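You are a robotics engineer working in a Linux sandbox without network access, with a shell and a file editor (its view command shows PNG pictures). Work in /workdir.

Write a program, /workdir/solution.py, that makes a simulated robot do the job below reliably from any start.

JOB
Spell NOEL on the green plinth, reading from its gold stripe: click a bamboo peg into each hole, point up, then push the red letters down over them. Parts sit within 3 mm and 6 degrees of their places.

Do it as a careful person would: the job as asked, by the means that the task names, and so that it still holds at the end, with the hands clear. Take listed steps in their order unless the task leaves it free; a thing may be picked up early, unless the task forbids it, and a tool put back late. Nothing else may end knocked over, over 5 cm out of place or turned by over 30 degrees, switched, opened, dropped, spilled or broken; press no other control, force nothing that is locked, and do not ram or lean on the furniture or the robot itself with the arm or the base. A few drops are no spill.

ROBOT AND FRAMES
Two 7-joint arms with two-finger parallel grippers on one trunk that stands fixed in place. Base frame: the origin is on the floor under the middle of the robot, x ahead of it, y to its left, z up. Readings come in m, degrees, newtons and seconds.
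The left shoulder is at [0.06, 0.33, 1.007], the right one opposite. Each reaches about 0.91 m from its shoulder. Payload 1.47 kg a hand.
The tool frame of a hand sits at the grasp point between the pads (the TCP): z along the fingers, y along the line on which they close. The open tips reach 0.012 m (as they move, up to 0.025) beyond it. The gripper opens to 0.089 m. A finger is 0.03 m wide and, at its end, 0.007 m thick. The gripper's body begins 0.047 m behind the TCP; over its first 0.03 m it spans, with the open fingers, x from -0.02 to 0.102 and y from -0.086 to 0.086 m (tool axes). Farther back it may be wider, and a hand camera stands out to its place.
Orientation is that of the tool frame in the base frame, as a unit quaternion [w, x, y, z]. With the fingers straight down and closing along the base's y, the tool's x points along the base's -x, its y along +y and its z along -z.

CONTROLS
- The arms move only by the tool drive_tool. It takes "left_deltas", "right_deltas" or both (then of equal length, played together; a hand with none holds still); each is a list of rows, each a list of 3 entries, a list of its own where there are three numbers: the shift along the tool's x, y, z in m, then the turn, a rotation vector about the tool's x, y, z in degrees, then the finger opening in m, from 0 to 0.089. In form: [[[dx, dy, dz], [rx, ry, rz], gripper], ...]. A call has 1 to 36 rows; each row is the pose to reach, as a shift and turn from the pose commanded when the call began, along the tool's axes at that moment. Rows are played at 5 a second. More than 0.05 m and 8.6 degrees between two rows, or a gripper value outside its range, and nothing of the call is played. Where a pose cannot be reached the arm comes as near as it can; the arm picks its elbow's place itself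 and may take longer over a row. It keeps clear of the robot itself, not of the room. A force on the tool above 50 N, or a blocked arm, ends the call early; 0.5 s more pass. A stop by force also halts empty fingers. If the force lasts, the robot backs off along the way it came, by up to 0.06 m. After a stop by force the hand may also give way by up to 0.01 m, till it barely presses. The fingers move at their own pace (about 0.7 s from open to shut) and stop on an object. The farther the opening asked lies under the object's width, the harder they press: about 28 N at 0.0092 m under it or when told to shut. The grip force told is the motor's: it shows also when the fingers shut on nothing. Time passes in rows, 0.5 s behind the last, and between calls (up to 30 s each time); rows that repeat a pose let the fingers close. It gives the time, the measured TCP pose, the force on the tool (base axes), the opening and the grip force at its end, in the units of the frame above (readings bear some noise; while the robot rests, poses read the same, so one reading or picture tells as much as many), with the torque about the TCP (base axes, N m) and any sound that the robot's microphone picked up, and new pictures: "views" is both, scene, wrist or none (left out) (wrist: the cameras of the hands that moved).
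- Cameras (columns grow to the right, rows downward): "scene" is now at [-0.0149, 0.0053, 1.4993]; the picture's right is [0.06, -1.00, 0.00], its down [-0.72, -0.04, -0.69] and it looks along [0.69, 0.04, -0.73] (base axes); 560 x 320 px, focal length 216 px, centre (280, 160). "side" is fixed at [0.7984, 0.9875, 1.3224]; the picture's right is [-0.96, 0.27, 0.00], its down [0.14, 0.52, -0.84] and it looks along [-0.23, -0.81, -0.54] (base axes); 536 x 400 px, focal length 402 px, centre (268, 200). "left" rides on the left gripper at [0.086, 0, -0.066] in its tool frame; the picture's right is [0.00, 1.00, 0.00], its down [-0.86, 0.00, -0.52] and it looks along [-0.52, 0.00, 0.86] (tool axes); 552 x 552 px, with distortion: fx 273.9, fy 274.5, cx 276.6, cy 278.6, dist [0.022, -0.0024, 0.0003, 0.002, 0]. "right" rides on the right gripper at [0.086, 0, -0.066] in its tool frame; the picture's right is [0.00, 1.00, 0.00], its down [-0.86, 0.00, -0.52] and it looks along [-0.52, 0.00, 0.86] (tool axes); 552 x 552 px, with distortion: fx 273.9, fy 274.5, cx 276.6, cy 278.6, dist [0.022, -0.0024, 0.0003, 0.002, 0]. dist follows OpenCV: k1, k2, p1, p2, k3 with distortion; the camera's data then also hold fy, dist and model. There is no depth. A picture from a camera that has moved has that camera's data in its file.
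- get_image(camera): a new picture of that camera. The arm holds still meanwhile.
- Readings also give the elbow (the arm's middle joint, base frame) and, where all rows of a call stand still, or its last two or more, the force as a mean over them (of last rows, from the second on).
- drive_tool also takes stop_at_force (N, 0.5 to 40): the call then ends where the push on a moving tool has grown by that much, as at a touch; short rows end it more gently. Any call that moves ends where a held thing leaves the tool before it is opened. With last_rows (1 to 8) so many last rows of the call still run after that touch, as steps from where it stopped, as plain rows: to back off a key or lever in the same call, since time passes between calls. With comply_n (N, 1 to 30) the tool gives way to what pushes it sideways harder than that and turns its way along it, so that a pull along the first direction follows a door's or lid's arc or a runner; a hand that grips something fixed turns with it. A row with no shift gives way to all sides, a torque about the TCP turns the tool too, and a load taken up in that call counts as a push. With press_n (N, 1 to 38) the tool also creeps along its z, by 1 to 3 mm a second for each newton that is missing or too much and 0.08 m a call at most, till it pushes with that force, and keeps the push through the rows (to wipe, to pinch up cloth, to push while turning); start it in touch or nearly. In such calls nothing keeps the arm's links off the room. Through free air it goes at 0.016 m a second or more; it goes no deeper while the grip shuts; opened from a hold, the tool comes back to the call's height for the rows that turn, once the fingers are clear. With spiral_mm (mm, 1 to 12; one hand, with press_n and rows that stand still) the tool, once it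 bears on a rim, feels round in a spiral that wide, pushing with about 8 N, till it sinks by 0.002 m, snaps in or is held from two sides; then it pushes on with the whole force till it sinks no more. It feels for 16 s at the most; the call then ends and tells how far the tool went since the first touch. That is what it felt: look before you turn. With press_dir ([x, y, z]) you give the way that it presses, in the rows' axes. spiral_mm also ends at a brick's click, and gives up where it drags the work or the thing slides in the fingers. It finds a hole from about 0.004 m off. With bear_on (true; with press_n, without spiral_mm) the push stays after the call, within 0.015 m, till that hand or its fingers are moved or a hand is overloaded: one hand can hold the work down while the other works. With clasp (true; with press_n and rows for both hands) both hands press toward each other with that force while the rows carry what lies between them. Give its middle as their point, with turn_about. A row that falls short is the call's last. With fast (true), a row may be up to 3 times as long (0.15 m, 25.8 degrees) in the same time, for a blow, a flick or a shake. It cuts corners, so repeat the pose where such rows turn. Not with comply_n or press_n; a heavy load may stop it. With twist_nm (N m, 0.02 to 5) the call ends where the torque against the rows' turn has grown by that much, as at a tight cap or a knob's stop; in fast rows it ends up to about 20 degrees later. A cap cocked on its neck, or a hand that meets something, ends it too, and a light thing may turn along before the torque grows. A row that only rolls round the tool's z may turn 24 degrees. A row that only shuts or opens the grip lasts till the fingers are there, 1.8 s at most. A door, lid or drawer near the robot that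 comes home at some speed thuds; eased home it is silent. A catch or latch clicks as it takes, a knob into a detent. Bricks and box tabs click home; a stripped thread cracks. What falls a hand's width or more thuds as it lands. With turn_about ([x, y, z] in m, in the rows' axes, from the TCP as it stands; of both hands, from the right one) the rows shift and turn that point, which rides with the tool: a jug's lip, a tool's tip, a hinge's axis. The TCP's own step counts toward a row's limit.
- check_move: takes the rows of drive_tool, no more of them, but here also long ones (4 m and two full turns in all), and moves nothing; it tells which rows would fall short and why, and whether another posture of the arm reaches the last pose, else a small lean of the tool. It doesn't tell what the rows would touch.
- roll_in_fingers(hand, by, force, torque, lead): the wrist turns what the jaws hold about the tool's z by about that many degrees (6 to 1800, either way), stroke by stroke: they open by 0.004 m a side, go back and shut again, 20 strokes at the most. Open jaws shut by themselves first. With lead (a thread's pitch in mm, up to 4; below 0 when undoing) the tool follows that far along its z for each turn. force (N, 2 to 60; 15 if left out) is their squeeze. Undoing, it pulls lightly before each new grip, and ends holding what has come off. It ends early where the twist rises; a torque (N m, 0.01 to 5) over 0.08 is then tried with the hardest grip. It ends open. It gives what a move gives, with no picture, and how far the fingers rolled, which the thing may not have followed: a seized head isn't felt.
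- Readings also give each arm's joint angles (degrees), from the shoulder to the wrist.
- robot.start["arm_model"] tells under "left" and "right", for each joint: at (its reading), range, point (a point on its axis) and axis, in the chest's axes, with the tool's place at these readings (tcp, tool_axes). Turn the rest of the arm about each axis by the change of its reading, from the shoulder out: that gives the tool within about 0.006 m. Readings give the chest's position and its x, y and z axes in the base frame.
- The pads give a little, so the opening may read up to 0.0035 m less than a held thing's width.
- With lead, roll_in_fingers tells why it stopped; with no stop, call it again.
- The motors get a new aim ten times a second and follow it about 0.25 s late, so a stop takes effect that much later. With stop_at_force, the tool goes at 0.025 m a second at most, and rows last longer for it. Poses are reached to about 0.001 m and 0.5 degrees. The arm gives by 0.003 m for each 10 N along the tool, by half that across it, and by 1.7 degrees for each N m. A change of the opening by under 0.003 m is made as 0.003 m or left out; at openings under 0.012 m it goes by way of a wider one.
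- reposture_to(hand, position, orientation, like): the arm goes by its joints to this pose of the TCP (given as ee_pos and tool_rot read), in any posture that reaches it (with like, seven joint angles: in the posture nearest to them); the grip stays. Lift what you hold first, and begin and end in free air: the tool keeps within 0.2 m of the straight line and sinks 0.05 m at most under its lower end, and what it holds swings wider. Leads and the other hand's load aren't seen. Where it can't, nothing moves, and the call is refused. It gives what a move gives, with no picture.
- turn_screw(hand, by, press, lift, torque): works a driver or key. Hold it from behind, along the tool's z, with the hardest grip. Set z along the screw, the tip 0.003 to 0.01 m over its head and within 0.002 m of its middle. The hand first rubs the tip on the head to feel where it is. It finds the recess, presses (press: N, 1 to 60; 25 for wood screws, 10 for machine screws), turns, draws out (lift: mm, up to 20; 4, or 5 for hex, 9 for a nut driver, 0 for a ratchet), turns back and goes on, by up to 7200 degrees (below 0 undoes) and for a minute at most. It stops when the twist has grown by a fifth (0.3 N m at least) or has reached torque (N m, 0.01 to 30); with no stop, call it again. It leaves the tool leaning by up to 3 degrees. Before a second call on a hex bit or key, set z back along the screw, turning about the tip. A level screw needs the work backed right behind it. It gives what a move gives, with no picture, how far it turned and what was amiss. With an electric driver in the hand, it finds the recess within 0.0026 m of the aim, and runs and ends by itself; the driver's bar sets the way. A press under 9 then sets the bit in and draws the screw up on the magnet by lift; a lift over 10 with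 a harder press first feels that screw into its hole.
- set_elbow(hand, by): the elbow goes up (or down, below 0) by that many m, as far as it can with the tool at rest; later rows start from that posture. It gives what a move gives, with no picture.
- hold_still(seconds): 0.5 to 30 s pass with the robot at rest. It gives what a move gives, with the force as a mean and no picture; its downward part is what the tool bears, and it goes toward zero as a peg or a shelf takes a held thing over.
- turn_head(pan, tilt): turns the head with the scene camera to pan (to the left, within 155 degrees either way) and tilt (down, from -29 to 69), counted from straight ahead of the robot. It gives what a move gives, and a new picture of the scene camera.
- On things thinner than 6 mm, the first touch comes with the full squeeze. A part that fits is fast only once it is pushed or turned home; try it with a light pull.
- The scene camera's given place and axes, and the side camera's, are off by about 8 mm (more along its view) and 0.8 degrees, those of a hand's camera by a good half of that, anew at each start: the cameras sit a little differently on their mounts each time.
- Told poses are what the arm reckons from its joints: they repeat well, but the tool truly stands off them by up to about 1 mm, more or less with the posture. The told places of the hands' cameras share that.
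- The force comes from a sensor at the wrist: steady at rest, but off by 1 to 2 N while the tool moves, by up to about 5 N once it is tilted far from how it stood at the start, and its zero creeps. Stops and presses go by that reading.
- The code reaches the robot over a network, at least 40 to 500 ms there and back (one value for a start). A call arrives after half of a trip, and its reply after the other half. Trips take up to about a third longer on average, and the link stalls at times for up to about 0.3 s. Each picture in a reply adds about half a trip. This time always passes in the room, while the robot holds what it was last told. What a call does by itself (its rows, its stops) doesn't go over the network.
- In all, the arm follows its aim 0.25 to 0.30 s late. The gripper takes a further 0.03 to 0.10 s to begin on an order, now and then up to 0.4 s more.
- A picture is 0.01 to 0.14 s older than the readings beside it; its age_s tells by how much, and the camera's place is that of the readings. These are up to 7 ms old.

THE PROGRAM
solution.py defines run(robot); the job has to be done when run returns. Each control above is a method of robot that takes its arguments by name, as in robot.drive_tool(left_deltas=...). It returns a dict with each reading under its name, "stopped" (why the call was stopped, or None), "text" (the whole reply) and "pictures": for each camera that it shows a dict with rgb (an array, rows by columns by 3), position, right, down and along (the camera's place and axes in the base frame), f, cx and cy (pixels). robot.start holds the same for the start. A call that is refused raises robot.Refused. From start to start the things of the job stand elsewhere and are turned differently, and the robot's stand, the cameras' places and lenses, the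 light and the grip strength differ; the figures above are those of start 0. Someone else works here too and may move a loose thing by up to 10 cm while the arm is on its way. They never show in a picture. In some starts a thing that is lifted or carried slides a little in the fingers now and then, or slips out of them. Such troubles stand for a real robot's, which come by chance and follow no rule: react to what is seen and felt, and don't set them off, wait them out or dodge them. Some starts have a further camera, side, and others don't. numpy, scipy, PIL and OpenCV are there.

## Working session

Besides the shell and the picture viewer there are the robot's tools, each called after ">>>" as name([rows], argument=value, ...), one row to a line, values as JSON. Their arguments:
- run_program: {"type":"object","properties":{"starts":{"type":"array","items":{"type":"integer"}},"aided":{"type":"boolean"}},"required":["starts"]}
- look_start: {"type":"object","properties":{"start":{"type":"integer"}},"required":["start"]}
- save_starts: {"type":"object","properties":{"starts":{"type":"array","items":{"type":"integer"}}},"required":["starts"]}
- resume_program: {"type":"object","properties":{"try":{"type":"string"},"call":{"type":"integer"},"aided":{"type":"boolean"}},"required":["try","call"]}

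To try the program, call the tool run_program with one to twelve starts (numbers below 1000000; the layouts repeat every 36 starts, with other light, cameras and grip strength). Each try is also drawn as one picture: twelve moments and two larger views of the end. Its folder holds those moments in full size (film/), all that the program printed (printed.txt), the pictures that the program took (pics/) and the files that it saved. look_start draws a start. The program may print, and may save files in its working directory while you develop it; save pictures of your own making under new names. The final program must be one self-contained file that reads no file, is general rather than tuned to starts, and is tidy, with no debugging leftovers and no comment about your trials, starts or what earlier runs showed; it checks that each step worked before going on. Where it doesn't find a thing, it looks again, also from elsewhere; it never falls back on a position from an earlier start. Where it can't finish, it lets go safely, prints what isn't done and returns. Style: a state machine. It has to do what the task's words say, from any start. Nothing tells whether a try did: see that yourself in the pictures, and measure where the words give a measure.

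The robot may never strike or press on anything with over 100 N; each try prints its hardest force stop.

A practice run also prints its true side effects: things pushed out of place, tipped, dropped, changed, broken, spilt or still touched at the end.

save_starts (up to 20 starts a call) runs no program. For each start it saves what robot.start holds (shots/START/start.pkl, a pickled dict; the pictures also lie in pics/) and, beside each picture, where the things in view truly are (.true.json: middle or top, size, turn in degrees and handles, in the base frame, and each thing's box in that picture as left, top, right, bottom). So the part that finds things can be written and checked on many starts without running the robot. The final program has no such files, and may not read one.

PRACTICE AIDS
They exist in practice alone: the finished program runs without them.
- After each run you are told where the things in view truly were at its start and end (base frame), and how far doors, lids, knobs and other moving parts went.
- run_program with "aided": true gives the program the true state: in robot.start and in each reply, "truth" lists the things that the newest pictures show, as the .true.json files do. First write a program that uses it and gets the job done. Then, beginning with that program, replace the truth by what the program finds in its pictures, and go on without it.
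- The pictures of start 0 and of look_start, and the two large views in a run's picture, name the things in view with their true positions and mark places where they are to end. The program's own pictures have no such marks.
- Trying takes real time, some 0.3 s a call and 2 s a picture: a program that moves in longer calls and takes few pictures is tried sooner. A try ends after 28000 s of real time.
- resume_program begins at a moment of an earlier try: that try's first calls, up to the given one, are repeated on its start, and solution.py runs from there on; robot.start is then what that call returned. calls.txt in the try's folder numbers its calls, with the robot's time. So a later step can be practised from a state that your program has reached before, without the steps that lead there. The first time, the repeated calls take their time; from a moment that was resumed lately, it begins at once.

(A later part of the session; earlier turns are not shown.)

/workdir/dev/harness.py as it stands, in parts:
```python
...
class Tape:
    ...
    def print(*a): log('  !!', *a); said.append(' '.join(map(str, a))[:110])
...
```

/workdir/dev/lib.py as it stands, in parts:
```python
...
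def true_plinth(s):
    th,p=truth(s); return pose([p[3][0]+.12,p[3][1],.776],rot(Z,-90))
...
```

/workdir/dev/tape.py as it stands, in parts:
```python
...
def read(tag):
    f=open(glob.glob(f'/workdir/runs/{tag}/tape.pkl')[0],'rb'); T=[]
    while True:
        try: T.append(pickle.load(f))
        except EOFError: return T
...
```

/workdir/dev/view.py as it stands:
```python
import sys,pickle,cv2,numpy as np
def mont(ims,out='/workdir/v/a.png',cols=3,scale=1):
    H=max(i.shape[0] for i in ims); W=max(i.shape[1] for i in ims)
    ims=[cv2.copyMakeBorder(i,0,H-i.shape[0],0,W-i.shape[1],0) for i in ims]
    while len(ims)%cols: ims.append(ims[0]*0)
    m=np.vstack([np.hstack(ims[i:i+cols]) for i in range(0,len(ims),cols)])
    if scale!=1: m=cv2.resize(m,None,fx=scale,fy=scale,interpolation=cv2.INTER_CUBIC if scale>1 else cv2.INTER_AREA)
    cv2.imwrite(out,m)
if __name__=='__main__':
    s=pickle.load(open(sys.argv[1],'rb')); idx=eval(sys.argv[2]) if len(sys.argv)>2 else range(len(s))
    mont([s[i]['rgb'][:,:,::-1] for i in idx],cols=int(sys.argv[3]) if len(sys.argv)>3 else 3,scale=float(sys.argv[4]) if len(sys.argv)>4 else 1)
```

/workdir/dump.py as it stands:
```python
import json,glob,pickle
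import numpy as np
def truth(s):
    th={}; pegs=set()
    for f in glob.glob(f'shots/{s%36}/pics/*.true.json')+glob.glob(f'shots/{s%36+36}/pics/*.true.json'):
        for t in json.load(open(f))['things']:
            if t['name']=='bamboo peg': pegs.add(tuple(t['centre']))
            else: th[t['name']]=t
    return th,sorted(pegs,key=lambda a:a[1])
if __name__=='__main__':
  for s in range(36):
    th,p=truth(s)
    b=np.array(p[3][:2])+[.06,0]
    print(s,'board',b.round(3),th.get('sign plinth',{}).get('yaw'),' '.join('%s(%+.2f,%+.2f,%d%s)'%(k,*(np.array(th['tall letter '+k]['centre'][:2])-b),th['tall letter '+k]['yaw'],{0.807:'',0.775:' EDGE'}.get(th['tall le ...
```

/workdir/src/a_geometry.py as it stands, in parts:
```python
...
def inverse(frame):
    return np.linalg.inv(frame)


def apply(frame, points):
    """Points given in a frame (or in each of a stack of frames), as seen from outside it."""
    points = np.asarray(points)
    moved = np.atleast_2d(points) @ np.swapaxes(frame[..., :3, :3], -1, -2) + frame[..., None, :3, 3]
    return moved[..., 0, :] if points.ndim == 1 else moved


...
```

```bash
cd /workdir && cat runs/014_start7/log.txt | cut -c1-220; ls runs/014_start7; cat dev/lib.py | head -60
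```

```text
0s [0] FIND_PLINTH
0s [0] SURVEY
    [1] reposture_to {}
    [3] reposture_to {}
    [15] reposture_to {}
    [30] reposture_to {}
    [39] reposture_to {}
    [43] reposture_to {}
    peg height -1.4 err [0.0, 0.7, 0.2] tilt 0/0
    peg height -1.1 err [-0.0, 0.7, 0.2] tilt 0/0
    peg height -0.6 err [-0.1, 0.7, 0.2] tilt 0/0
    peg height -0.5 err [-0.1, 0.7, 0.2] tilt 0/0
    peg height -0.7 err [-0.2, 0.7, 0.2] tilt 0/0
    peg height -2.0 err [-0.2, 0.7, 0.2] tilt 0/0
    peg height -2.9 err [-0.3, 0.7, 0.2] tilt 0/0
    plinth [644.9, 180.5, 776.2] -90.07 pegs 7 [0.645, 0.18, 0.764]
78s [45] CHOOSE
78s [45] FIND_LETTERS
    cpu 3.5
    E [227.3, 20.5, 30.5] err [0.1, 0.2, -0.3] yaw -167/-166.0 tilt 0/0
    N [20.1, -175.0, 31.1] err [-0.1, 0.7, 0.2] yaw 82/82.0 tilt 0/0
    O [-277.6, 37.0, 30.9] err [0.3, 1.1, 0.1] yaw 72/72.0 tilt 0/0
    L [-292.7, -115.0, 31.3] err [0.3, 1.4, 0.4] yaw -18/-19.0 tilt 0/0
78s [45] CHOOSE
    MOVE peg left 15/132 > 15/130 from [-120.0, -120.0, 14.0] to [-148.0, 0.0, 20.0] lean 0 rows 4
78s [45] APPROACH
90s [50] GRIP
    w 8.1
94s [52] CARRY
97s [53] CHECK_GRIP
    slip foot [-0.3, 0.3, 2.6] angle -6.3 fit err [-1.4, 3.0, 2.6] tilt 6/1 nominal err [0.4, 1.2, 0.2] tilt 0/1
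  !! The thing has moved by 3 mm in the fingers.
    MOVE peg left 14/130 > 8/132 from [-151.3, -3.3, 52.4] to [-148.0, 0.0, 20.0] lean 0 rows 1
97s [55] CARRY
98s [56] CHECK_GRIP
    slip foot [1.5, -1.5, -2.8] angle 2.1 fit err [0.3, 0.1, 0.1] tilt 2/6 nominal err [-1.7, 2.1, 2.9] tilt 0/6
  !! The thing has moved by 4 mm in the fingers.
    MOVE peg left 8/133 > 10/131 from [-145.5, 2.5, 47.2] to [-148.0, 0.0, 20.0] lean 0 rows 1
98s [58] CARRY
100s [59] CHECK_GRIP
    slip foot [-1.7, 1.6, 2.6] angle -2.1 fit err [-2.5, 2.0, 3.0] tilt 2/4 nominal err [-0.3, -0.2, 0.5] tilt 0/4
  !! The thing has moved by 3 mm in the fingers.
    MOVE peg left 10/132 > 8/132 from [-150.6, -2.6, 52.5] to [-148.0, 0.0, 20.0] lean 0 rows 1
100s [61] CARRY
102s [62] CHECK_GRIP
    slip foot [0.6, -0.6, -1.3] angle 0.4 fit err [-1.5, 1.0, 2.1] tilt 1/7 nominal err [-2.2, 1.7, 3.4] tilt 0/7
102s [64] PRESS_PEG
    [66] drive_tool {'stopped': 'stopped in row 16 (left hand): it sank and bears again, or is held from two sides; the commanded pose is now the measured one', 'the left tool went since the first touch': [-0.0026, 0.001
    off [-1.2, 0.5, -4.4] [-0.6, 0.8, 1.2] w 8.1
110s [66] LET_GO
113s [68] CHOOSE
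    MOVE peg left 15/138 > 15/135 from [-80.0, -120.0, 14.0] to [-98.0, 0.0, 20.0] lean 0 rows 4
113s [68] APPROACH
115s [71] GRIP
    w 8.1
119s [73] CARRY
122s [74] CHECK_GRIP
    slip foot [0.3, -0.3, 2.0] angle -4.8 fit err [-1.4, 1.4, 1.2] tilt 5/2 nominal err [-0.5, 0.6, -0.7] tilt 0/2
122s [76] PRESS_PEG
    [78] drive_tool {'stopped': 'stopped in row 16 (left hand): it sank and bears again, or is held from two sides; the commanded pose is now the measured one', 'the left tool went since the first touch': [-0.0016, 0.000
    off [-0.3, -0.2, -5.7] [-0.3, 0.2, 1.4] w 8.1
128s [78] LET_GO
131s [80] CHOOSE
    MOVE peg left 15/96 > 15/95 from [-40.0, -120.0, 14.0] to [-41.0, 0.0, 20.0] lean 0 rows 4
131s [80] APPROACH
    [82] reposture_to {}
138s [86] GRIP
    w 8.1
142s [88] CARRY
144s [89] CHECK_GRIP
    slip foot [-0.0, -0.9, 1.2] angle -4.8 fit err [-0.1, 2.1, 1.5] tilt 5/1 nominal err [-0.1, 1.4, 0.4] tilt 0/1
144s [91] PRESS_PEG
    [93] drive_tool {'stopped': 'stopped in row 16 (left hand): it sank and bears again, or is held from two sides; the commanded pose is now the measured one', 'the left tool went since the first touch': [-0.0018, -0.00
    off [-0.6, -0.7, -5.9] [0.0, 0.7, 2.2] w 8.1
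154s [93] LET_GO
157s [95] CHOOSE
    MOVE peg left 15/58 > 15/57 from [0.0, -120.0, 14.0] to [21.0, 0.0, 20.0] lean 0 rows 4
157s [95] APPROACH
    [97] reposture_to {}
164s [101] GRIP
    w 8.1
168s [103] CARRY
170s [104] CHECK_GRIP
    slip foot [-0.9, -0.9, 0.5] angle -0.7 fit err [-0.8, -0.7, 0.5] tilt 1/0 nominal err [-0.0, 0.0, -0.0] tilt 0/0
170s [106] PRESS_PEG
    [108] drive_tool {'stopped': 'stopped in row 16 (left hand): it sank and bears again, or is held from two sides; the commanded pose is now the measured one', 'the left tool went since the first touch': [-0.0007, 0.00
    off [0.9, 0.1, -5.6] [-1.1, 0.2, 2.9] w 8.1
178s [108] LET_GO
180s [110] CHOOSE
    MOVE peg left 14/34 > 15/74 from [40.0, -120.0, 14.0] to [53.0, 0.0, 20.0] lean 0 rows 7
180s [110] APPROACH
185s [114] GRIP
    w 8.1
189s [116] CARRY
192s [117] CHECK_GRIP
    slip foot [-0.5, -0.9, 0.5] angle -2.3 fit err [-0.1, 0.2, 0.3] tilt 3/1 nominal err [0.0, 0.4, -0.2] tilt 0/1
192s [119] PRESS_PEG
    [121] drive_tool {'stopped': 'stopped in row 16 (left hand): it sank and bears again, or is held from two sides; the commanded pose is now the measured one', 'the left tool went since the first touch': [-0.0012, -0.0
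    off [-0.5, -0.9, -5.5] [-0.2, 1.1, 1.9] w 8.1
199s [121] LET_GO
202s [123] CHOOSE
    MOVE peg left 15/134 > 15/130 from [80.0, -120.0, 14.0] to [101.0, 0.0, 20.0] lean 0 rows 4
202s [123] APPROACH
208s [128] GRIP
    w 8.1
212s [130] CARRY
216s [132] CHECK_GRIP
    slip foot [0.1, -0.4, 1.6] angle -4.3 fit err [-0.6, 2.7, 1.2] tilt 4/1 nominal err [-0.4, 1.7, -0.3] tilt 0/1
216s [134] PRESS_PEG
    [136] drive_tool {'stopped': 'stopped in row 16 (left hand): it sank and bears again, or is held from two sides; the commanded pose is now the measured one', 'the left tool went since the first touch': [-0.0007, 0.0,
  !! The thing in the hand is not seen well.
    slip foot [0.0, 0.0, 0.0] angle 0.0 fit err [-0.6, 1.3, -6.9] tilt 0/1 nominal err [-0.6, 1.3, -6.9] tilt 0/1
    off [1.0, -0.2, -6.1] [-0.5, 0.1, 2.4] w 8.1
235s [138] LET_GO
239s [140] CHOOSE
    MOVE peg left 15/116 > 15/116 from [101.0, 0.0, 20.0] to [101.0, 0.0, 20.0] lean 0 rows 1
239s [140] APPROACH
240s [143] GRIP
    w 8.1
245s [145] PRESS_PEG
    [146] drive_tool {'stopped': 'stopped in row 11 (left hand): it sank and bears again, or is held from two sides; the commanded pose is now the measured one', 'the left tool went since the first touch': [0.0001, -0.00
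    off [0.8, -0.7, -5.4] [-0.3, 0.3, 0.3] w 8.1
248s [146] LET_GO
251s [148] CHOOSE
    MOVE peg left 15/109 > 15/105 from [120.0, -120.0, 14.0] to [142.0, 0.0, 20.0] lean 0 rows 4
251s [148] APPROACH
256s [154] GRIP
    w 8.1
260s [156] CARRY
263s [157] CHECK_GRIP
    slip foot [0.1, 0.3, -0.9] angle -1.0 fit err [0.0, 1.1, -1.4] tilt 1/1 nominal err [-0.1, 0.5, -0.4] tilt 0/1
263s [159] PRESS_PEG
    [161] drive_tool {'stopped': 'stopped in row 16 (left hand): it sank and bears again, or is held from two sides; the commanded pose is now the measured one', 'the left tool went since the first touch': [0.0004, -0.00
    off [1.3, -0.7, -5.7] [-0.2, -0.2, 2.3] w 8.1
269s [161] LET_GO
272s [163] CHOOSE
272s [163] INSPECT_PEGS
    peg height None err [0.1, 1.5, 0.2] tilt 0/0
    peg height -0.9 err [0.0, 1.5, 1.2] tilt 0/0
    peg height -1.7 err [-0.1, 1.5, 1.2] tilt 0/0
    peg height -0.4 err [-0.1, 1.5, 1.2] tilt 0/0
    peg height -1.2 err [-1.2, 1.5, 1.2] tilt 0/0
    peg height -2.3 err [-1.2, 1.5, 1.2] tilt 0/0
    peg height None err [-1.3, 1.5, 1.2] tilt 0/0
284s [169] CHOOSE
    MOVE O left 0/61 > 0/101 from [-277.6, 37.0, 30.9] to [-41.0, 0.0, 55.0] lean 0 rows 8
284s [169] APPROACH
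    [171] reposture_to {}
    pre err [0.3, 0.3, 0.1] yaw 72/72.0 tilt 0/0
295s [175] GRIP
    w 17.5
302s [177] CARRY
305s [178] CHECK_GRIP
    slip foot [0.0, 1.8, 2.3] angle 1.6 fit err [-0.2, 0.4, 1.4] yaw 90/90.0 tilt 1/0 nominal err [-0.2, 0.2, -0.9] yaw 90/90.0 tilt 0/0
305s [180] PUSH_LETTER
    [181] drive_tool {'stopped': "stopped in row 9 (left hand): the force on the tool changed by as much as was asked; the commanded pose now lies on the row's line, as far along as the tool got"}
  !! The O does not go down over its pegs.
    slip foot [-0.0, 1.6, 2.5] angle 1.5 fit err [-0.1, 0.1, 1.0] yaw 90/90.0 tilt 2/1 nominal err [-0.1, -0.0, -1.4] yaw 90/90.0 tilt 0/1
    off [0.0, -31.6, 33.3] [-0.2, 0.1, 0.3] w 30.0
    MOVE O left 0/101 > 0/-81 from [-41.0, 0.0, 87.0] to [-41.0, 0.0, 55.0] lean 0 rows 26
309s [184] CARRY
316s [185] CHECK_GRIP
    slip foot [0.0, 1.5, 1.6] angle 0.5 fit err [-0.0, 2.0, 1.0] yaw -90/-90.0 tilt 0/0 nominal err [-0.0, 0.1, -0.7] yaw -90/-90.0 tilt 0/0
316s [187] PUSH_LETTER
    off [-0.1, 0.4, -1.2] [0.1, -1.3, 2.2] w 30.0
319s [188] LET_GO
    after [-2.4, 1.0, -1.4] err [0.9, 1.9, -1.2] yaw -91/-90.0 tilt 1/0 True
323s [192] CHOOSE
    MOVE N left 0/-75 > 0/92 from [20.1, -175.0, 31.1] to [-123.0, 0.0, 55.0] lean 0 rows 27
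323s [192] APPROACH
    [196] check_move {'left hand would fall short': 'row 28, 29, 30, 31, 32, 33, 34, 35, 36 (row 28: joint 7 at its end (1 is at the shoulder); short by 0.001 m and 52.0 degrees; another posture of the arm reaches the la
    pre err [0.5, 1.8, 0.2] yaw 83/82.0 tilt 0/0
328s [196] CHOOSE
    MOVE N left 15/-69 > 15/88 from [18.9, -174.4, 31.0] to [-123.0, 0.0, 55.0] lean 0 rows 28
328s [196] APPROACH
    [200] check_move {'left hand would fall short': 'row 28, 29, 30, 31, 32, 33, 34, 35, 36 (row 28: joint 7 at its end (1 is at the shoulder); short by 0.001 m and 53.0 degrees; another posture of the arm reaches the la
    pre err [0.3, 1.9, 0.1] yaw 83/82.0 tilt 0/0
333s [200] CHOOSE
    MOVE N left 14/-82 > 15/96 from [18.9, -174.6, 31.0] to [-123.0, 0.0, 55.0] lean 0 rows 28
333s [200] APPROACH
    [204] check_move {'left hand would fall short': 'row 28, 29, 30, 31, 32, 33, 34, 35, 36 (row 28: joint 7 at its end (1 is at the shoulder); short by 0.001 m and 52.0 degrees; another posture of the arm reaches the la
    pre err [0.4, 1.8, 0.0] yaw 82/82.0 tilt 0/0
337s [204] CHOOSE
    MOVE E left 15/-130 > 15/-68 from [227.3, 20.5, 30.5] to [41.0, 0.0, 55.0] lean 0 rows 14
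337s [204] APPROACH
    pre err [1.3, 1.7, -0.3] yaw -166/-166.0 tilt 0/0
343s [208] GRIP
    w 17.5
350s [210] CARRY
354s [211] CHECK_GRIP
    slip foot [0.0, -2.3, 3.9] angle -3.8 fit err [0.4, -3.0, 3.9] yaw -90/-90.0 tilt 4/1 nominal err [0.4, 3.0, 0.2] yaw -90/-90.0 tilt 0/1
  !! The thing has moved by 5 mm in the fingers.
    MOVE E left 14/-67 > 11/-70 from [47.0, -62.0, 90.8] to [41.0, 0.0, 55.0] lean 0 rows 1
357s [214] CARRY
358s [215] CHECK_GRIP
    slip foot [0.0, 1.0, -4.0] angle 0.4 fit err [0.3, -1.3, 1.1] yaw -90/-90.0 tilt 0/3 nominal err [0.3, -2.6, 5.1] yaw -90/-90.0 tilt 0/3
  !! The thing has moved by 4 mm in the fingers.
    MOVE E left 11/-68 > 11/-70 from [39.7, -62.0, 83.0] to [41.0, 0.0, 55.0] lean 0 rows 1
358s [217] CARRY
360s [218] CHECK_GRIP
    slip foot [0.0, -0.2, -0.9] angle 1.5 fit err [-1.2, -1.4, -0.4] yaw -90/-90.0 tilt 1/3 nominal err [-1.2, -2.7, 0.4] yaw -90/-90.0 tilt 0/3
360s [220] PUSH_LETTER
    [222] drive_tool {'stopped': "stopped in row 9 (left hand): the force on the tool changed by as much as was asked; the commanded pose now lies on the row's line, as far along as the tool got"}
  !! The E does not go down over its pegs.
    slip foot [-0.0, 0.3, 1.0] angle -0.0 fit err [-0.3, -1.5, 1.7] yaw -90/-90.0 tilt 0/3 nominal err [-0.3, -1.8, 0.7] yaw -90/-90.0 tilt 0/3
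    off [-63.1, -0.3, 32.5] [0.2, 0.2, 0.2] w 30.0
    MOVE E left 11/-68 > 11/-70 from [41.0, -62.0, 87.0] to [41.0, 0.0, 55.0] lean 0 rows 1
368s [225] CARRY
370s [226] CHECK_GRIP
    slip foot [-0.0, 0.1, 1.0] angle 0.4 fit err [-0.1, -1.2, 1.6] yaw -90/-90.0 tilt 1/3 nominal err [-0.1, -1.7, 0.6] yaw -90/-90.0 tilt 0/3
370s [228] PUSH_LETTER
    off [-0.2, 0.3, 1.5] [-1.7, 0.6, 8.8] w 30.0
374s [230] LET_GO
    after [-2.8, 0.4, -2.0] err [0.2, 3.4, -1.9] yaw -90/-90.0 tilt 1/0 False
378s [234] CHOOSE
    MOVE E left 1/-73 > 0/-72 from [38.2, 0.4, 53.0] to [41.0, 0.0, 55.0] lean 0 rows 1
378s [234] APPROACH
    pre err [0.2, 3.4, -1.8] yaw -90/-90.0 tilt 1/0
380s [237] GRIP
    w 29.7
387s [239] CARRY
390s [240] CHECK_GRIP
    slip foot [0.0, -1.1, 2.8] angle -2.8 fit err [-0.3, 0.1, 1.0] yaw -90/-90.0 tilt 3/1 nominal err [-0.3, 3.8, -1.8] yaw -90/-90.0 tilt 0/1
390s [242] PUSH_LETTER
    off [-0.5, 0.9, -1.9] [-1.2, 2.6, 3.9] w 30.0
395s [244] LET_GO
    after [-1.2, 0.1, -2.1] err [-0.0, 3.7, -1.9] yaw -90/-90.0 tilt 1/0 True
399s [248] CHOOSE
    MOVE N left 0/104 > 0/-87 from [19.0, -174.5, 30.9] to [-123.0, 0.0, 55.0] lean 0 rows 25
399s [248] APPROACH
    pre err [0.3, 0.4, -0.1] yaw 82/82.0 tilt 0/0
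408s [252] GRIP
    w 17.5
414s [254] CARRY
421s [255] CHECK_GRIP
    slip foot [0.0, 1.3, 2.7] angle -2.1 fit err [-0.3, -0.9, 2.3] yaw -90/-90.0 tilt 2/0 nominal err [-0.3, -0.2, -0.5] yaw -90/-90.0 tilt 0/0
  !! The thing has moved by 3 mm in the fingers.
    MOVE N left 0/-87 > 2/-88 from [-122.3, -62.0, 89.7] to [-123.0, 0.0, 55.0] lean 0 rows 1
424s [258] CARRY
426s [260] CHECK_GRIP
    slip foot [0.0, 0.5, -2.3] angle 0.6 fit err [-0.3, 0.4, 0.2] yaw -90/-90.0 tilt 1/2 nominal err [-0.3, -0.8, 2.5] yaw -90/-90.0 tilt 0/2
426s [262] PUSH_LETTER
    off [-0.6, -0.7, 2.7] [-4.0, -0.4, 9.9] w 30.0
431s [264] LET_GO
    after [-0.9, 0.9, -1.7] err [0.9, 2.5, -1.5] yaw -91/-90.0 tilt 2/0 True
435s [268] CHOOSE
    MOVE L left 0/-36 > 0/-66 from [-292.7, -115.0, 31.3] to [123.0, 0.0, 55.0] lean 0 rows 11
435s [268] APPROACH
    pre err [-0.2, 1.1, 0.4] yaw -19/-19.0 tilt 0/0
443s [274] GRIP
    w 17.5
450s [276] CARRY
453s [277] CHECK_GRIP
    slip foot [-0.0, 1.3, -2.7] angle -1.8 fit err [-0.3, 0.6, -1.4] yaw -90/-90.0 tilt 2/0 nominal err [-0.3, 1.0, 1.3] yaw -90/-90.0 tilt 0/0
453s [279] PUSH_LETTER
    [281] drive_tool {'stopped': "stopped in row 7 (left hand): the force on the tool changed by as much as was asked; the commanded pose now lies on the row's line, as far along as the tool got"}
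  !! The L does not go down over its pegs.
    slip foot [0.0, 1.1, -1.9] angle -2.0 fit err [-0.3, 0.0, -0.4] yaw -90/-90.0 tilt 2/0 nominal err [-0.3, 0.8, 1.5] yaw -90/-90.0 tilt 0/0
    off [-61.9, -0.7, 32.3] [0.1, 0.4, 0.1] w 17.5
    MOVE L left 0/-63 > 0/-66 from [123.0, -62.0, 87.0] to [123.0, 0.0, 55.0] lean 0 rows 1
461s [284] CARRY
463s [285] CHECK_GRIP
    slip foot [0.0, 1.2, -2.1] angle -2.0 fit err [-0.0, 0.2, -0.6] yaw -90/-90.0 tilt 2/0 nominal err [-0.0, 0.9, 1.6] yaw -90/-90.0 tilt 0/0
463s [287] PUSH_LETTER
    off [-0.1, -0.2, 1.0] [-2.1, 1.0, 6.6] w 29.7
467s [289] LET_GO
    after [-1.4, 0.0, -0.5] err [-0.3, 2.9, -0.3] yaw -90/-90.0 tilt 0/0 True
471s [293] CHOOSE
471s [293] INSPECT_SIGN
    [296] reposture_to {}
    E [41.7, -0.2, 55.1] err [0.7, 0.8, 0.3] yaw -90/-90.0 tilt 0/0
    N [-122.9, 1.6, 54.3] err [1.7, 1.5, -0.6] yaw -89/-90.0 tilt 0/0
    O [-40.8, -1.0, 55.5] err [-0.0, 1.4, 0.7] yaw -93/-90.0 tilt 0/0
    L [123.1, 0.8, 54.9] err [0.5, 1.4, 0.1] yaw -90/-90.0 tilt 0/0
484s [300] FINISH
  !! NOEL stands on its pegs.
calls.txt
film
film.png
log.txt
pics
printed.txt
solution.py
tape.pkl
import glob,sys,os,pickle,time
sys.path.insert(0,'/workdir'); sys.path.insert(0,'/workdir/dev')
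for _f in sorted(glob.glob('/workdir/src/*.py')): exec(compile(open(_f).read(),_f,'exec'))
from view import mont
os.chdir('/workdir')
from dump import truth
def start(s): return pickle.load(open(f'/workdir/shots/{s}/start.pkl','rb'))
def true_plinth(s):
    th,p=truth(s); return pose([p[3][0]+.12,p[3][1],.776],rot(Z,-90))
def load(tag):
    d=pickle.load(open(glob.glob(f'runs/{tag}*/shots.pkl')[0],'rb')); V=[]
    arms=None
    for s in d['shots']:
        if arms is None:
            rd=dict(s['rd']); arms={h:Arm(None,rd,h) for h in('left','right')}
            for h in arms: arms[h].mount_error=d['mounts'][h]
        rd.update(s['rd']); v=View(s['pic'],list(arms.values()),arms.get(s['cam'])); v.tag=s['tag']; V.append(v)
    return d,V
SETS=['012_start0']+['013_start%d'%s for s in(46,49,57,58,61,68)]
def crop(v,c,r=.08,size=220,gamma=.7):
    p=v.project(np.array(c)); k=size/2/(r*v.scale_at(np.array(c)))
    M=np.array([[k,0,size/2-k*p[0]],[0,k,size/2-k*p[1]]])
    im=cv2.warpAffine(v.rgb,M,(size,size),flags=cv2.INTER_CUBIC); return (255*(im.clip(0,255)/255)**gamma)[:,:,::-1].astype(np.uint8).copy(),M
```

```bash
cd /workdir && cat dev/x1.py; cat runs/015_start7/printed.txt | cut -c1-300 | head -40; cat dev/t8.py
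```

```text
def run(robot):
    rd=dict(robot.start); L=[]
    arms=[Arm(robot,rd,h) for h in('left','right')]; a=arms[0]; a.opening=0
    P=pose([.645,.18,.776],rot(Z,-90))
    def tr(c):
        r=robot.get_image(camera='left'); t=min((t for t in r['truth'] if t['name']=='bamboo peg'),key=lambda t:np.linalg.norm(np.array(t['centre'])-c)); return t['centre'],t['tilt']
    def push(z0,c):
        down=(-a.commanded[2,:3]).tolist()
        r=a.drive([a.commanded]*16,press_n=9,spiral_mm=4,press_dir=down); L.append(('spiral',round((a.tool[2,3]-z0)*1e3,1),r['stopped'] and r['stopped'][25:70],r['time_s'],tr(c)))
        for i in range(11):
            r=a.drive([raised(a.commanded,-.002)]*2,touching=True); L.append((round((a.tool[2,3]-z0)*1e3,1),a.read('contact_force')[2],r.get('heard'),r['stopped']))
            if a.read('contact_force')[2]>30 or a.tool[2,3]-z0<-.004: break
        L.append(tr(c)); a.drive([a.tool],touching=True)
    z0=a.commanded[2,3]-.030
    a.move_to(raised(a.commanded,-.01),step=.005); push(z0,apply(P,HOLES[4]))
    a.open_to(.024); a.move_to(raised(a.commanded,.05))
    g=peg_grasps(Peg(np.eye(4)))[0]; T=pose(apply(P,RACK_HOLES[5]+Z*.026),rot(Z,-130))@g.tool; H=pose(apply(P,HOLES[5]+Z*.02),rot(Z,-130))@g.tool
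    a.move_to(raised(T,.04)); a.move_to(T); a.open_to(0.); a.move_to(raised(T,.04)); a.move_to(raised(H,.034)); a.move_to(raised(H,.02),step=.005); L.append(('tilt30',a.read('grasp_force'))); push(H[2,3],apply(P,HOLES[5]))
    for l in L: print(l)
('spiral', np.float64(5.3), 'and): it sank and bears again, or is held fro', 198.5, ([0.644, 0.126, 0.783], 2))
(np.float64(5.3), 4.0, None, None)
(np.float64(5.3), 7.1, None, None)
(np.float64(5.2), 9.6, None, None)
(np.float64(4.2), 11.4, None, None)
(np.float64(3.8), 14.0, None, None)
(np.float64(1.6), 13.5, None, None)
(np.float64(0.1), 13.4, None, None)
(np.float64(-5.2), 8.3, 'snap', None)
([0.645, 0.126, 0.777], 1)
('tilt30', 28.0)
('spiral', np.float64(4.6), 'and): it sank and bears again, or is held fro', 224.3, ([0.645, 0.079, 0.781], 1))
(np.float64(4.8), 4.4, None, None)
(np.float64(4.8), 7.4, None, None)
(np.float64(4.6), 10.1, None, None)
(np.float64(4.2), 10.8, None, None)
(np.float64(3.8), 13.5, None, None)
(np.float64(2.2), 13.8, None, None)
(np.float64(-4.5), 8.0, 'snap', None)
([0.646, 0.079, 0.776], 1)
from lib import *
def make(s):
    rd=dict(start(s)); arms=[Arm(None,rd,h) for h in('left','right')]; sc=Scene(arms); sc.set_plinth(true_plinth(s)); th,_=truth(s)
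    sc.clutter=Relief(0).plus([apply(sc.plinth,CL)])
    for k in LETTERS:
        t=th['tall letter '+k.name.lower()]; z=t['centre'][2]
        rest=np.eye(3) if z>.8 else (rot(Y,90*FL) if z>.77 else rot(X,90*FL))
        sc.put(k,pose(t['centre'],rot(Z,t['yaw'])@rest))
    sc.pegs=[Peg(sc.plinth@pose(h+Z*.026),.026) for h in RACK_HOLES]
    return sc
if not os.path.exists('dev/cl.npy'):
    d,V=load(SETS[1]); P=d['plinth']; S=[(v,*m[:2]) for v in V if v.tag in('cal','side') and (m:=match_holes(v,P))]; P,res=calibrate(S,P,list({v.carrier for v in V}))
    np.save('dev/cl.npy',apply(inverse(P),find_clutter([v for v in V if v.tag in('cal','side','park')],P)))
CL=np.load('dev/cl.npy'); FL=1
def desc(m): 
    f=lambda T:'%d/%d'%(slant_of(-T[:3,2]),m.arm.model.roll(T))
    return f"{m.arm.side[0]}{'' if m.grasp.seats else 'W'}:{f(m.pick)}>{f(m.drop)}"
def do(sc,m):
    m.arm.commanded=m.path[-1]; m.arm.readings[m.arm.side+'_joint angles']=np.degrees(m.trail[-1]).tolist()
if __name__=='__main__':
  FL=int(sys.argv[2]) if len(sys.argv)>2 else 1
  for s in eval(sys.argv[1]):
    sc=make(s); out=[]; t0=time.time()
    if FL==1:
      for i,p in enumerate(sc.pegs):
        c,m=sc.plan_peg(p,[i])
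        if m: p.frame,p.hole,p.showing=m.target.frame,i,.02; do(sc,m); out.append(f"{c:.1f}{desc(m) if i in(0,6) or c>2.5 else m.arm.side[0]}")
        else: out.append('FAIL')
      print(s,'pegs %.1fs'%(time.time()-t0),*out)
    for i,p in enumerate(sc.pegs): p.frame,p.showing=sc.plinth@pose(HOLES[i]+Z*.02),.02
    out=[]; t0=time.time()
    for n in range(12):
        todo=[k for k in LETTERS if k not in sc.seated]
        if not todo: break
        pl=[(*sc.plan_letter(k),k) for k in todo]; c,m,k=min(pl,key=lambda p:p[0])
        if not m: out.append('FAIL '+''.join(k.name for k in todo)); break
        do(sc,m); out.append(f"{k.name}{c:.1f}{desc(m)}"+(f"^{slant_of(m.target.frame[:3,2]):.0f}" if m.target.home else str((sc.local(m.target.frame[:3,3])*1e3).round().astype(int).tolist())))
        if m.target.home: sc.seated.add(k); sc.put(k,sc.seats(k)[0])
        else: sc.put(k,m.target.frame)
    print(s,'   %.1fs'%(time.time()-t0),*out,flush=True)
```

```bash
cd /workdir && for s in 2 3 14; do echo == $s; grep -n "PRESS_PEG\|drive_tool\|off \|!!\|slip" runs/014_start$s/log.txt | tail -14 | cut -c1-330; done; cat > dev/q.py <<'E'
from tape import *
for s in (2,3,14,7):
    for n,(name,args,r) in enumerate(read(f'014_start{s}')):
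        if name=='drive_tool' and 'press_n' in args: print(s,n,r['stopped'] and r['stopped'][28:110],[r[k] for k in r if 'went' in k],r.get('heard'))
E
python dev/q.py
```

```text
== 2
155:351s [151] PRESS_PEG
156:    [153] drive_tool {'the left tool went since the first touch': [0.0009, 0.0003, 0.0]}
157:    slip foot [8.4, 29.5, 37.9] angle 80.2 fit err [2.0, 8.4, 6.2] tilt 80/73 nominal err [-1.2, -3.1, -15.9] tilt 0/73
158:  !! The thing has moved by 49 mm in the fingers.
159:  !! The peg has not gone into its hole.
160:    off [2.6, 0.9, 30.4] [-0.2, 0.1, -0.1] w 7.4
162:    slip foot [6.7, 23.5, 33.2] angle 77.5 fit err [0.3, 3.1, 3.0] tilt 77/73 nominal err [-1.3, -2.5, -15.4] tilt 0/73
163:  !! The thing has moved by 41 mm in the fingers.
164:377s [160] PRESS_PEG
165:    [162] drive_tool {'the left tool went since the first touch': [-0.0008, -0.0006, 0.0]}
166:  !! The thing in the hand is not seen well.
167:    slip foot [0.0, 0.0, 0.0] angle 0.0 fit err [-0.6, -2.9, -15.9] tilt 0/74 nominal err [-0.6, -2.9, -15.9] tilt 0/74
168:    off [0.3, -0.6, -8.1] [0.9, 0.3, 7.6] w 7.4
174:  !! GRIP: the fingers shut to 0 mm
== 3
29:    slip foot [-7.1, 12.6, 22.5] angle 68.1 fit err [1.5, -2.3, 11.9] tilt 68/1 nominal err [-0.2, 0.5, 1.3] tilt 0/1
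30:  !! The thing has moved by 27 mm in the fingers.
31:  !! CHECK_GRIP: there is no way on with the thing in the hand
33:    slip foot [-8.2, 14.5, 16.1] angle 66.8 fit err [0.2, -0.2, 5.9] tilt 67/1 nominal err [-0.2, 0.5, 1.3] tilt 0/1
34:  !! The thing has moved by 23 mm in the fingers.
35:  !! RECOVER: there is no way on with the thing in the hand
37:    slip foot [-9.6, 17.0, 18.4] angle 67.8 fit err [-1.1, 2.1, 7.9] tilt 68/1 nominal err [-0.2, 0.5, 1.3] tilt 0/1
38:  !! The thing has moved by 27 mm in the fingers.
39:  !! RECOVER: there is no way on with the thing in the hand
41:    slip foot [-8.6, 15.2, 16.7] angle 68.0 fit err [-0.0, 0.3, 6.1] tilt 68/1 nominal err [-0.2, 0.5, 1.3] tilt 0/1
42:  !! The thing has moved by 24 mm in the fingers.
43:  !! RECOVER: there is no way on with the thing in the hand
45:    [48] drive_tool {'stopped': "stopped in row 5 (left hand): the force on the tool changed by as much as was asked; the commanded pose now lies on the row's line, as far along as the tool got"}
== 14
69:130s [70] PRESS_PEG
70:    [72] drive_tool {'the left tool went since the first touch': [0.0001, 0.0038, -0.0076]}
71:    slip foot [1.4, -4.8, 10.1] angle -17.2 fit err [0.2, 1.2, 5.2] tilt 17/26 nominal err [0.3, 0.7, -4.0] tilt 0/26
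72:  !! The thing has moved by 11 mm in the fingers.
73:  !! The peg has not gone into its hole.
74:    off [1.8, 3.5, 30.0] [0.0, 0.1, -0.3] w 8.0
76:    slip foot [1.0, -3.3, 7.1] angle -16.9 fit err [-0.3, 2.3, 1.8] tilt 17/25 nominal err [0.2, 0.4, -4.4] tilt 0/25
77:  !! The thing has moved by 8 mm in the fingers.
78:157s [79] PRESS_PEG
79:    [81] drive_tool {'the left tool went since the first touch': [-0.0014, 0.0063, -0.0138]}
80:  !! The thing in the hand is not seen well.
81:    slip foot [0.0, 0.0, 0.0] angle 0.0 fit err [-0.0, 1.4, -9.6] tilt 0/68 nominal err [-0.0, 1.4, -9.6] tilt 0/68
82:    off [-0.6, 6.6, -2.2] [-5.5, -0.7, 8.0] w 8.0
88:  !! GRIP: the fingers shut to 0 mm
2 58 ): it sank and bears again, or is held from two sides; the commanded pose is now t [[-0.0042, -0.0099, -0.0139]] None
2 65 ): it sank and bears again, or is held from two sides; the commanded pose is now t [[0.0021, -0.0081, -0.0146]] None
2 72 None [[0.0006, 0.0002, -0.0004]] None
2 81 None [[-0.0002, 0.0001, 0.0]] None
2 90 None [[-0.0015, -0.001, -0.0001]] None
2 99 None [[-0.0018, -0.0013, -0.0001]] None
2 108 None [[-0.0011, -0.0013, 0.0]] None
2 117 None [[-0.0013, -0.0008, 0.0]] None
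2 126 None [[0.0022, 0.0017, 0.0]] None
2 135 None [[-0.0014, -0.0004, 0.0]] None
2 144 None [[0.0011, 0.001, 0.0]] None
2 153 None [[0.0009, 0.0003, 0.0]] None
2 162 None [[-0.0008, -0.0006, 0.0]] None
14 43 ): it sank and bears again, or is held from two sides; the commanded pose is now t [[0.0002, -0.0007, -0.0183]] snap
14 72 None [[0.0001, 0.0038, -0.0076]] None
14 81 None [[-0.0014, 0.0063, -0.0138]] None
7 66 ): it sank and bears again, or is held from two sides; the commanded pose is now t [[-0.0026, 0.0013, -0.0211]] snap
7 78 ): it sank and bears again, or is held from two sides; the commanded pose is now t [[-0.0016, 0.0001, -0.0227]] snap
7 93 ): it sank and bears again, or is held from two sides; the commanded pose is now t [[-0.0018, -0.0009, -0.0229]] snap
7 108 ): it sank and bears again, or is held from two sides; the commanded pose is now t [[-0.0007, 0.0007, -0.0231]] snap
7 121 ): it sank and bears again, or is held from two sides; the commanded pose is now t [[-0.0012, -0.0002, -0.0224]] snap
7 136 ): it sank and bears again, or is held from two sides; the commanded pose is now t [[-0.0007, 0.0, -0.0234]] None
7 146 ): it sank and bears again, or is held from two sides; the commanded pose is now t [[0.0001, -0.0005, -0.0053]] snap
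7 161 ): it sank and bears again, or is held from two sides; the commanded pose is now t [[0.0004, -0.0003, -0.0167]] snap
```

```bash
cd /workdir && cat > dev/q.py <<'E'
from tape import *
T=read('014_start7')
for n in (180,181,187,221,222,228,262,280,281,287):
    name,args,r=T[n]
    if name=='drive_tool': print(n,len(args['left_deltas']),r['left_ee_pos'],r['left_contact_force'],r['left_grip_width'],r['left_grasp_force'],r.get('heard'),r['time_s'])
print(T[181][2]['text'][:1500])
print(T[180][2]['truth'][:3])
E
python dev/q.py
```

```text
181 9 [0.6455, 0.2052, 0.8548] [-0.5, -0.8, -0.4] 0.0292 28.1 None 307.6
221 5 [0.6452, 0.1442, 0.8832] [0.1, 0.1, 0.2] 0.0175 27.6 None 362.4
222 9 [0.6461, 0.1443, 0.8654] [-0.4, 0.3, 0.0] 0.0292 28.1 None 364.8
280 5 [0.6458, 0.0737, 0.8755] [-0.2, 0.2, 0.4] 0.0175 27.6 None 455.8
281 9 [0.6457, 0.074, 0.8631] [0.1, 0.2, 0.2] 0.0175 27.7 None 457.9
time_s: 307.6
left_ee_pos: [0.6455, 0.2052, 0.8548]
left_tool_rot: [0.001, 0.709, 0.705, -0.002]
left_contact_force: [-0.5, -0.8, -0.4]
left_ft_torque: [-0.1, 0.06, 0.0]
left_grip_width: 0.0292
left_grasp_force: 28.1
left_joint angles: [29.9, 33.1, -22.2, 92.8, 14.5, 57.0, 92.8]
left_elbow: [0.244, 0.2471, 1.226]
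right_ee_pos: [0.457, 0.0312, 1.0032]
right_tool_rot: [-0.45, 0.646, -0.614, 0.05]
right_contact_force: [-0.9, 1.0, -0.4]
right_ft_torque: [-0.04, -0.13, -0.16]
right_grip_width: 0.0888
right_grasp_force: 0.2
right_joint angles: [18.6, -7.7, 23.5, 147.8, -1.2, -14.5, 131.9]
right_elbow: [0.061, -0.307, 1.304]
left joints allow a turn about the tool's z of: [300.0, -100.0]
chest position: [-0.0001, 0.0, 1.007]
chest axes: [[1.0, 0.0, 0.0], [0.0, 1.0, 0.0], [0.0, 0.0, 1.0]]
head pan, tilt: [17.3, 44.2]
stopped in row 9 (left hand): the force on the tool changed by as much as was asked; the commanded pose now lies on the row's line, as far along as the tool got
[{'name': 'tall letter n', 'centre': [0.47, 0.16, 0.807], 'size': [0.07, 0.03, 0.11], 'yaw': 82.0, 'tilt': 0, 'foot_top_z': [0.752, 0.862]}, {'name': 'tall letter o', 'centre': [0.646, 0.221, 0.864], 'size': [0.07, 0.03, 0.11], 'yaw': 90.0, 'tilt': 0, 'foot_top_z': [0.809, 0.919]}, {'name': 'tall letter e', 'centre': [0.665, -0.047, 0.807], 'size': [0.07, 0.03, 0.11], 'yaw': -166.0, 'tilt': 0, 'foot_top_z': [0.752, 0.862]}]
```

```bash
cd /workdir && cat > dev/q.py <<'E'
from tape import *
for s in (2,3,14):
    T=read(f'014_start{s}'); P=true_plinth(s)
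    for n,(name,args,r) in list(enumerate(T))[::-1]:
        if isinstance(r,dict) and r.get('truth'):
            print(s,len(T)-1,n,[( (apply(inverse(P),np.array(t['centre']))*1e3).round().tolist(),t['tilt'],t.get('yaw')) for t in r['truth'] if 'peg' in t['name'] and t['tilt']>5]); break
E
python dev/q.py; tail -5 runs/014_start3/calls.txt; tail -12 runs/014_start3/log.txt | cut -c1-200
```

```text
2 175 175 [([-148.0, 9.0, 4.0], 90, 166.0)]
3 50 50 []
14 94 94 [([-108.0, 7.0, 4.0], 90, 16.0)]
46 80.0 s get_image
47 80.2 s get_image
48 82.2 s drive_tool
49 83.5 s drive_tool
50 84.7 s drive_tool
Traceback (most recent call last):
  File "solution.py", line 2162, in run
    try: job.run()
         ~~~~~~~^^
  File "solution.py", line 1626, in run
    state = getattr(self, state.name.lower())()
  File "solution.py", line 2133, in g
    nxt = f(); m = job.move; cpu = time.process_time() - t0
  File "solution.py", line 1785, in find_pegs
    raise NotImplementedError
NotImplementedError
```

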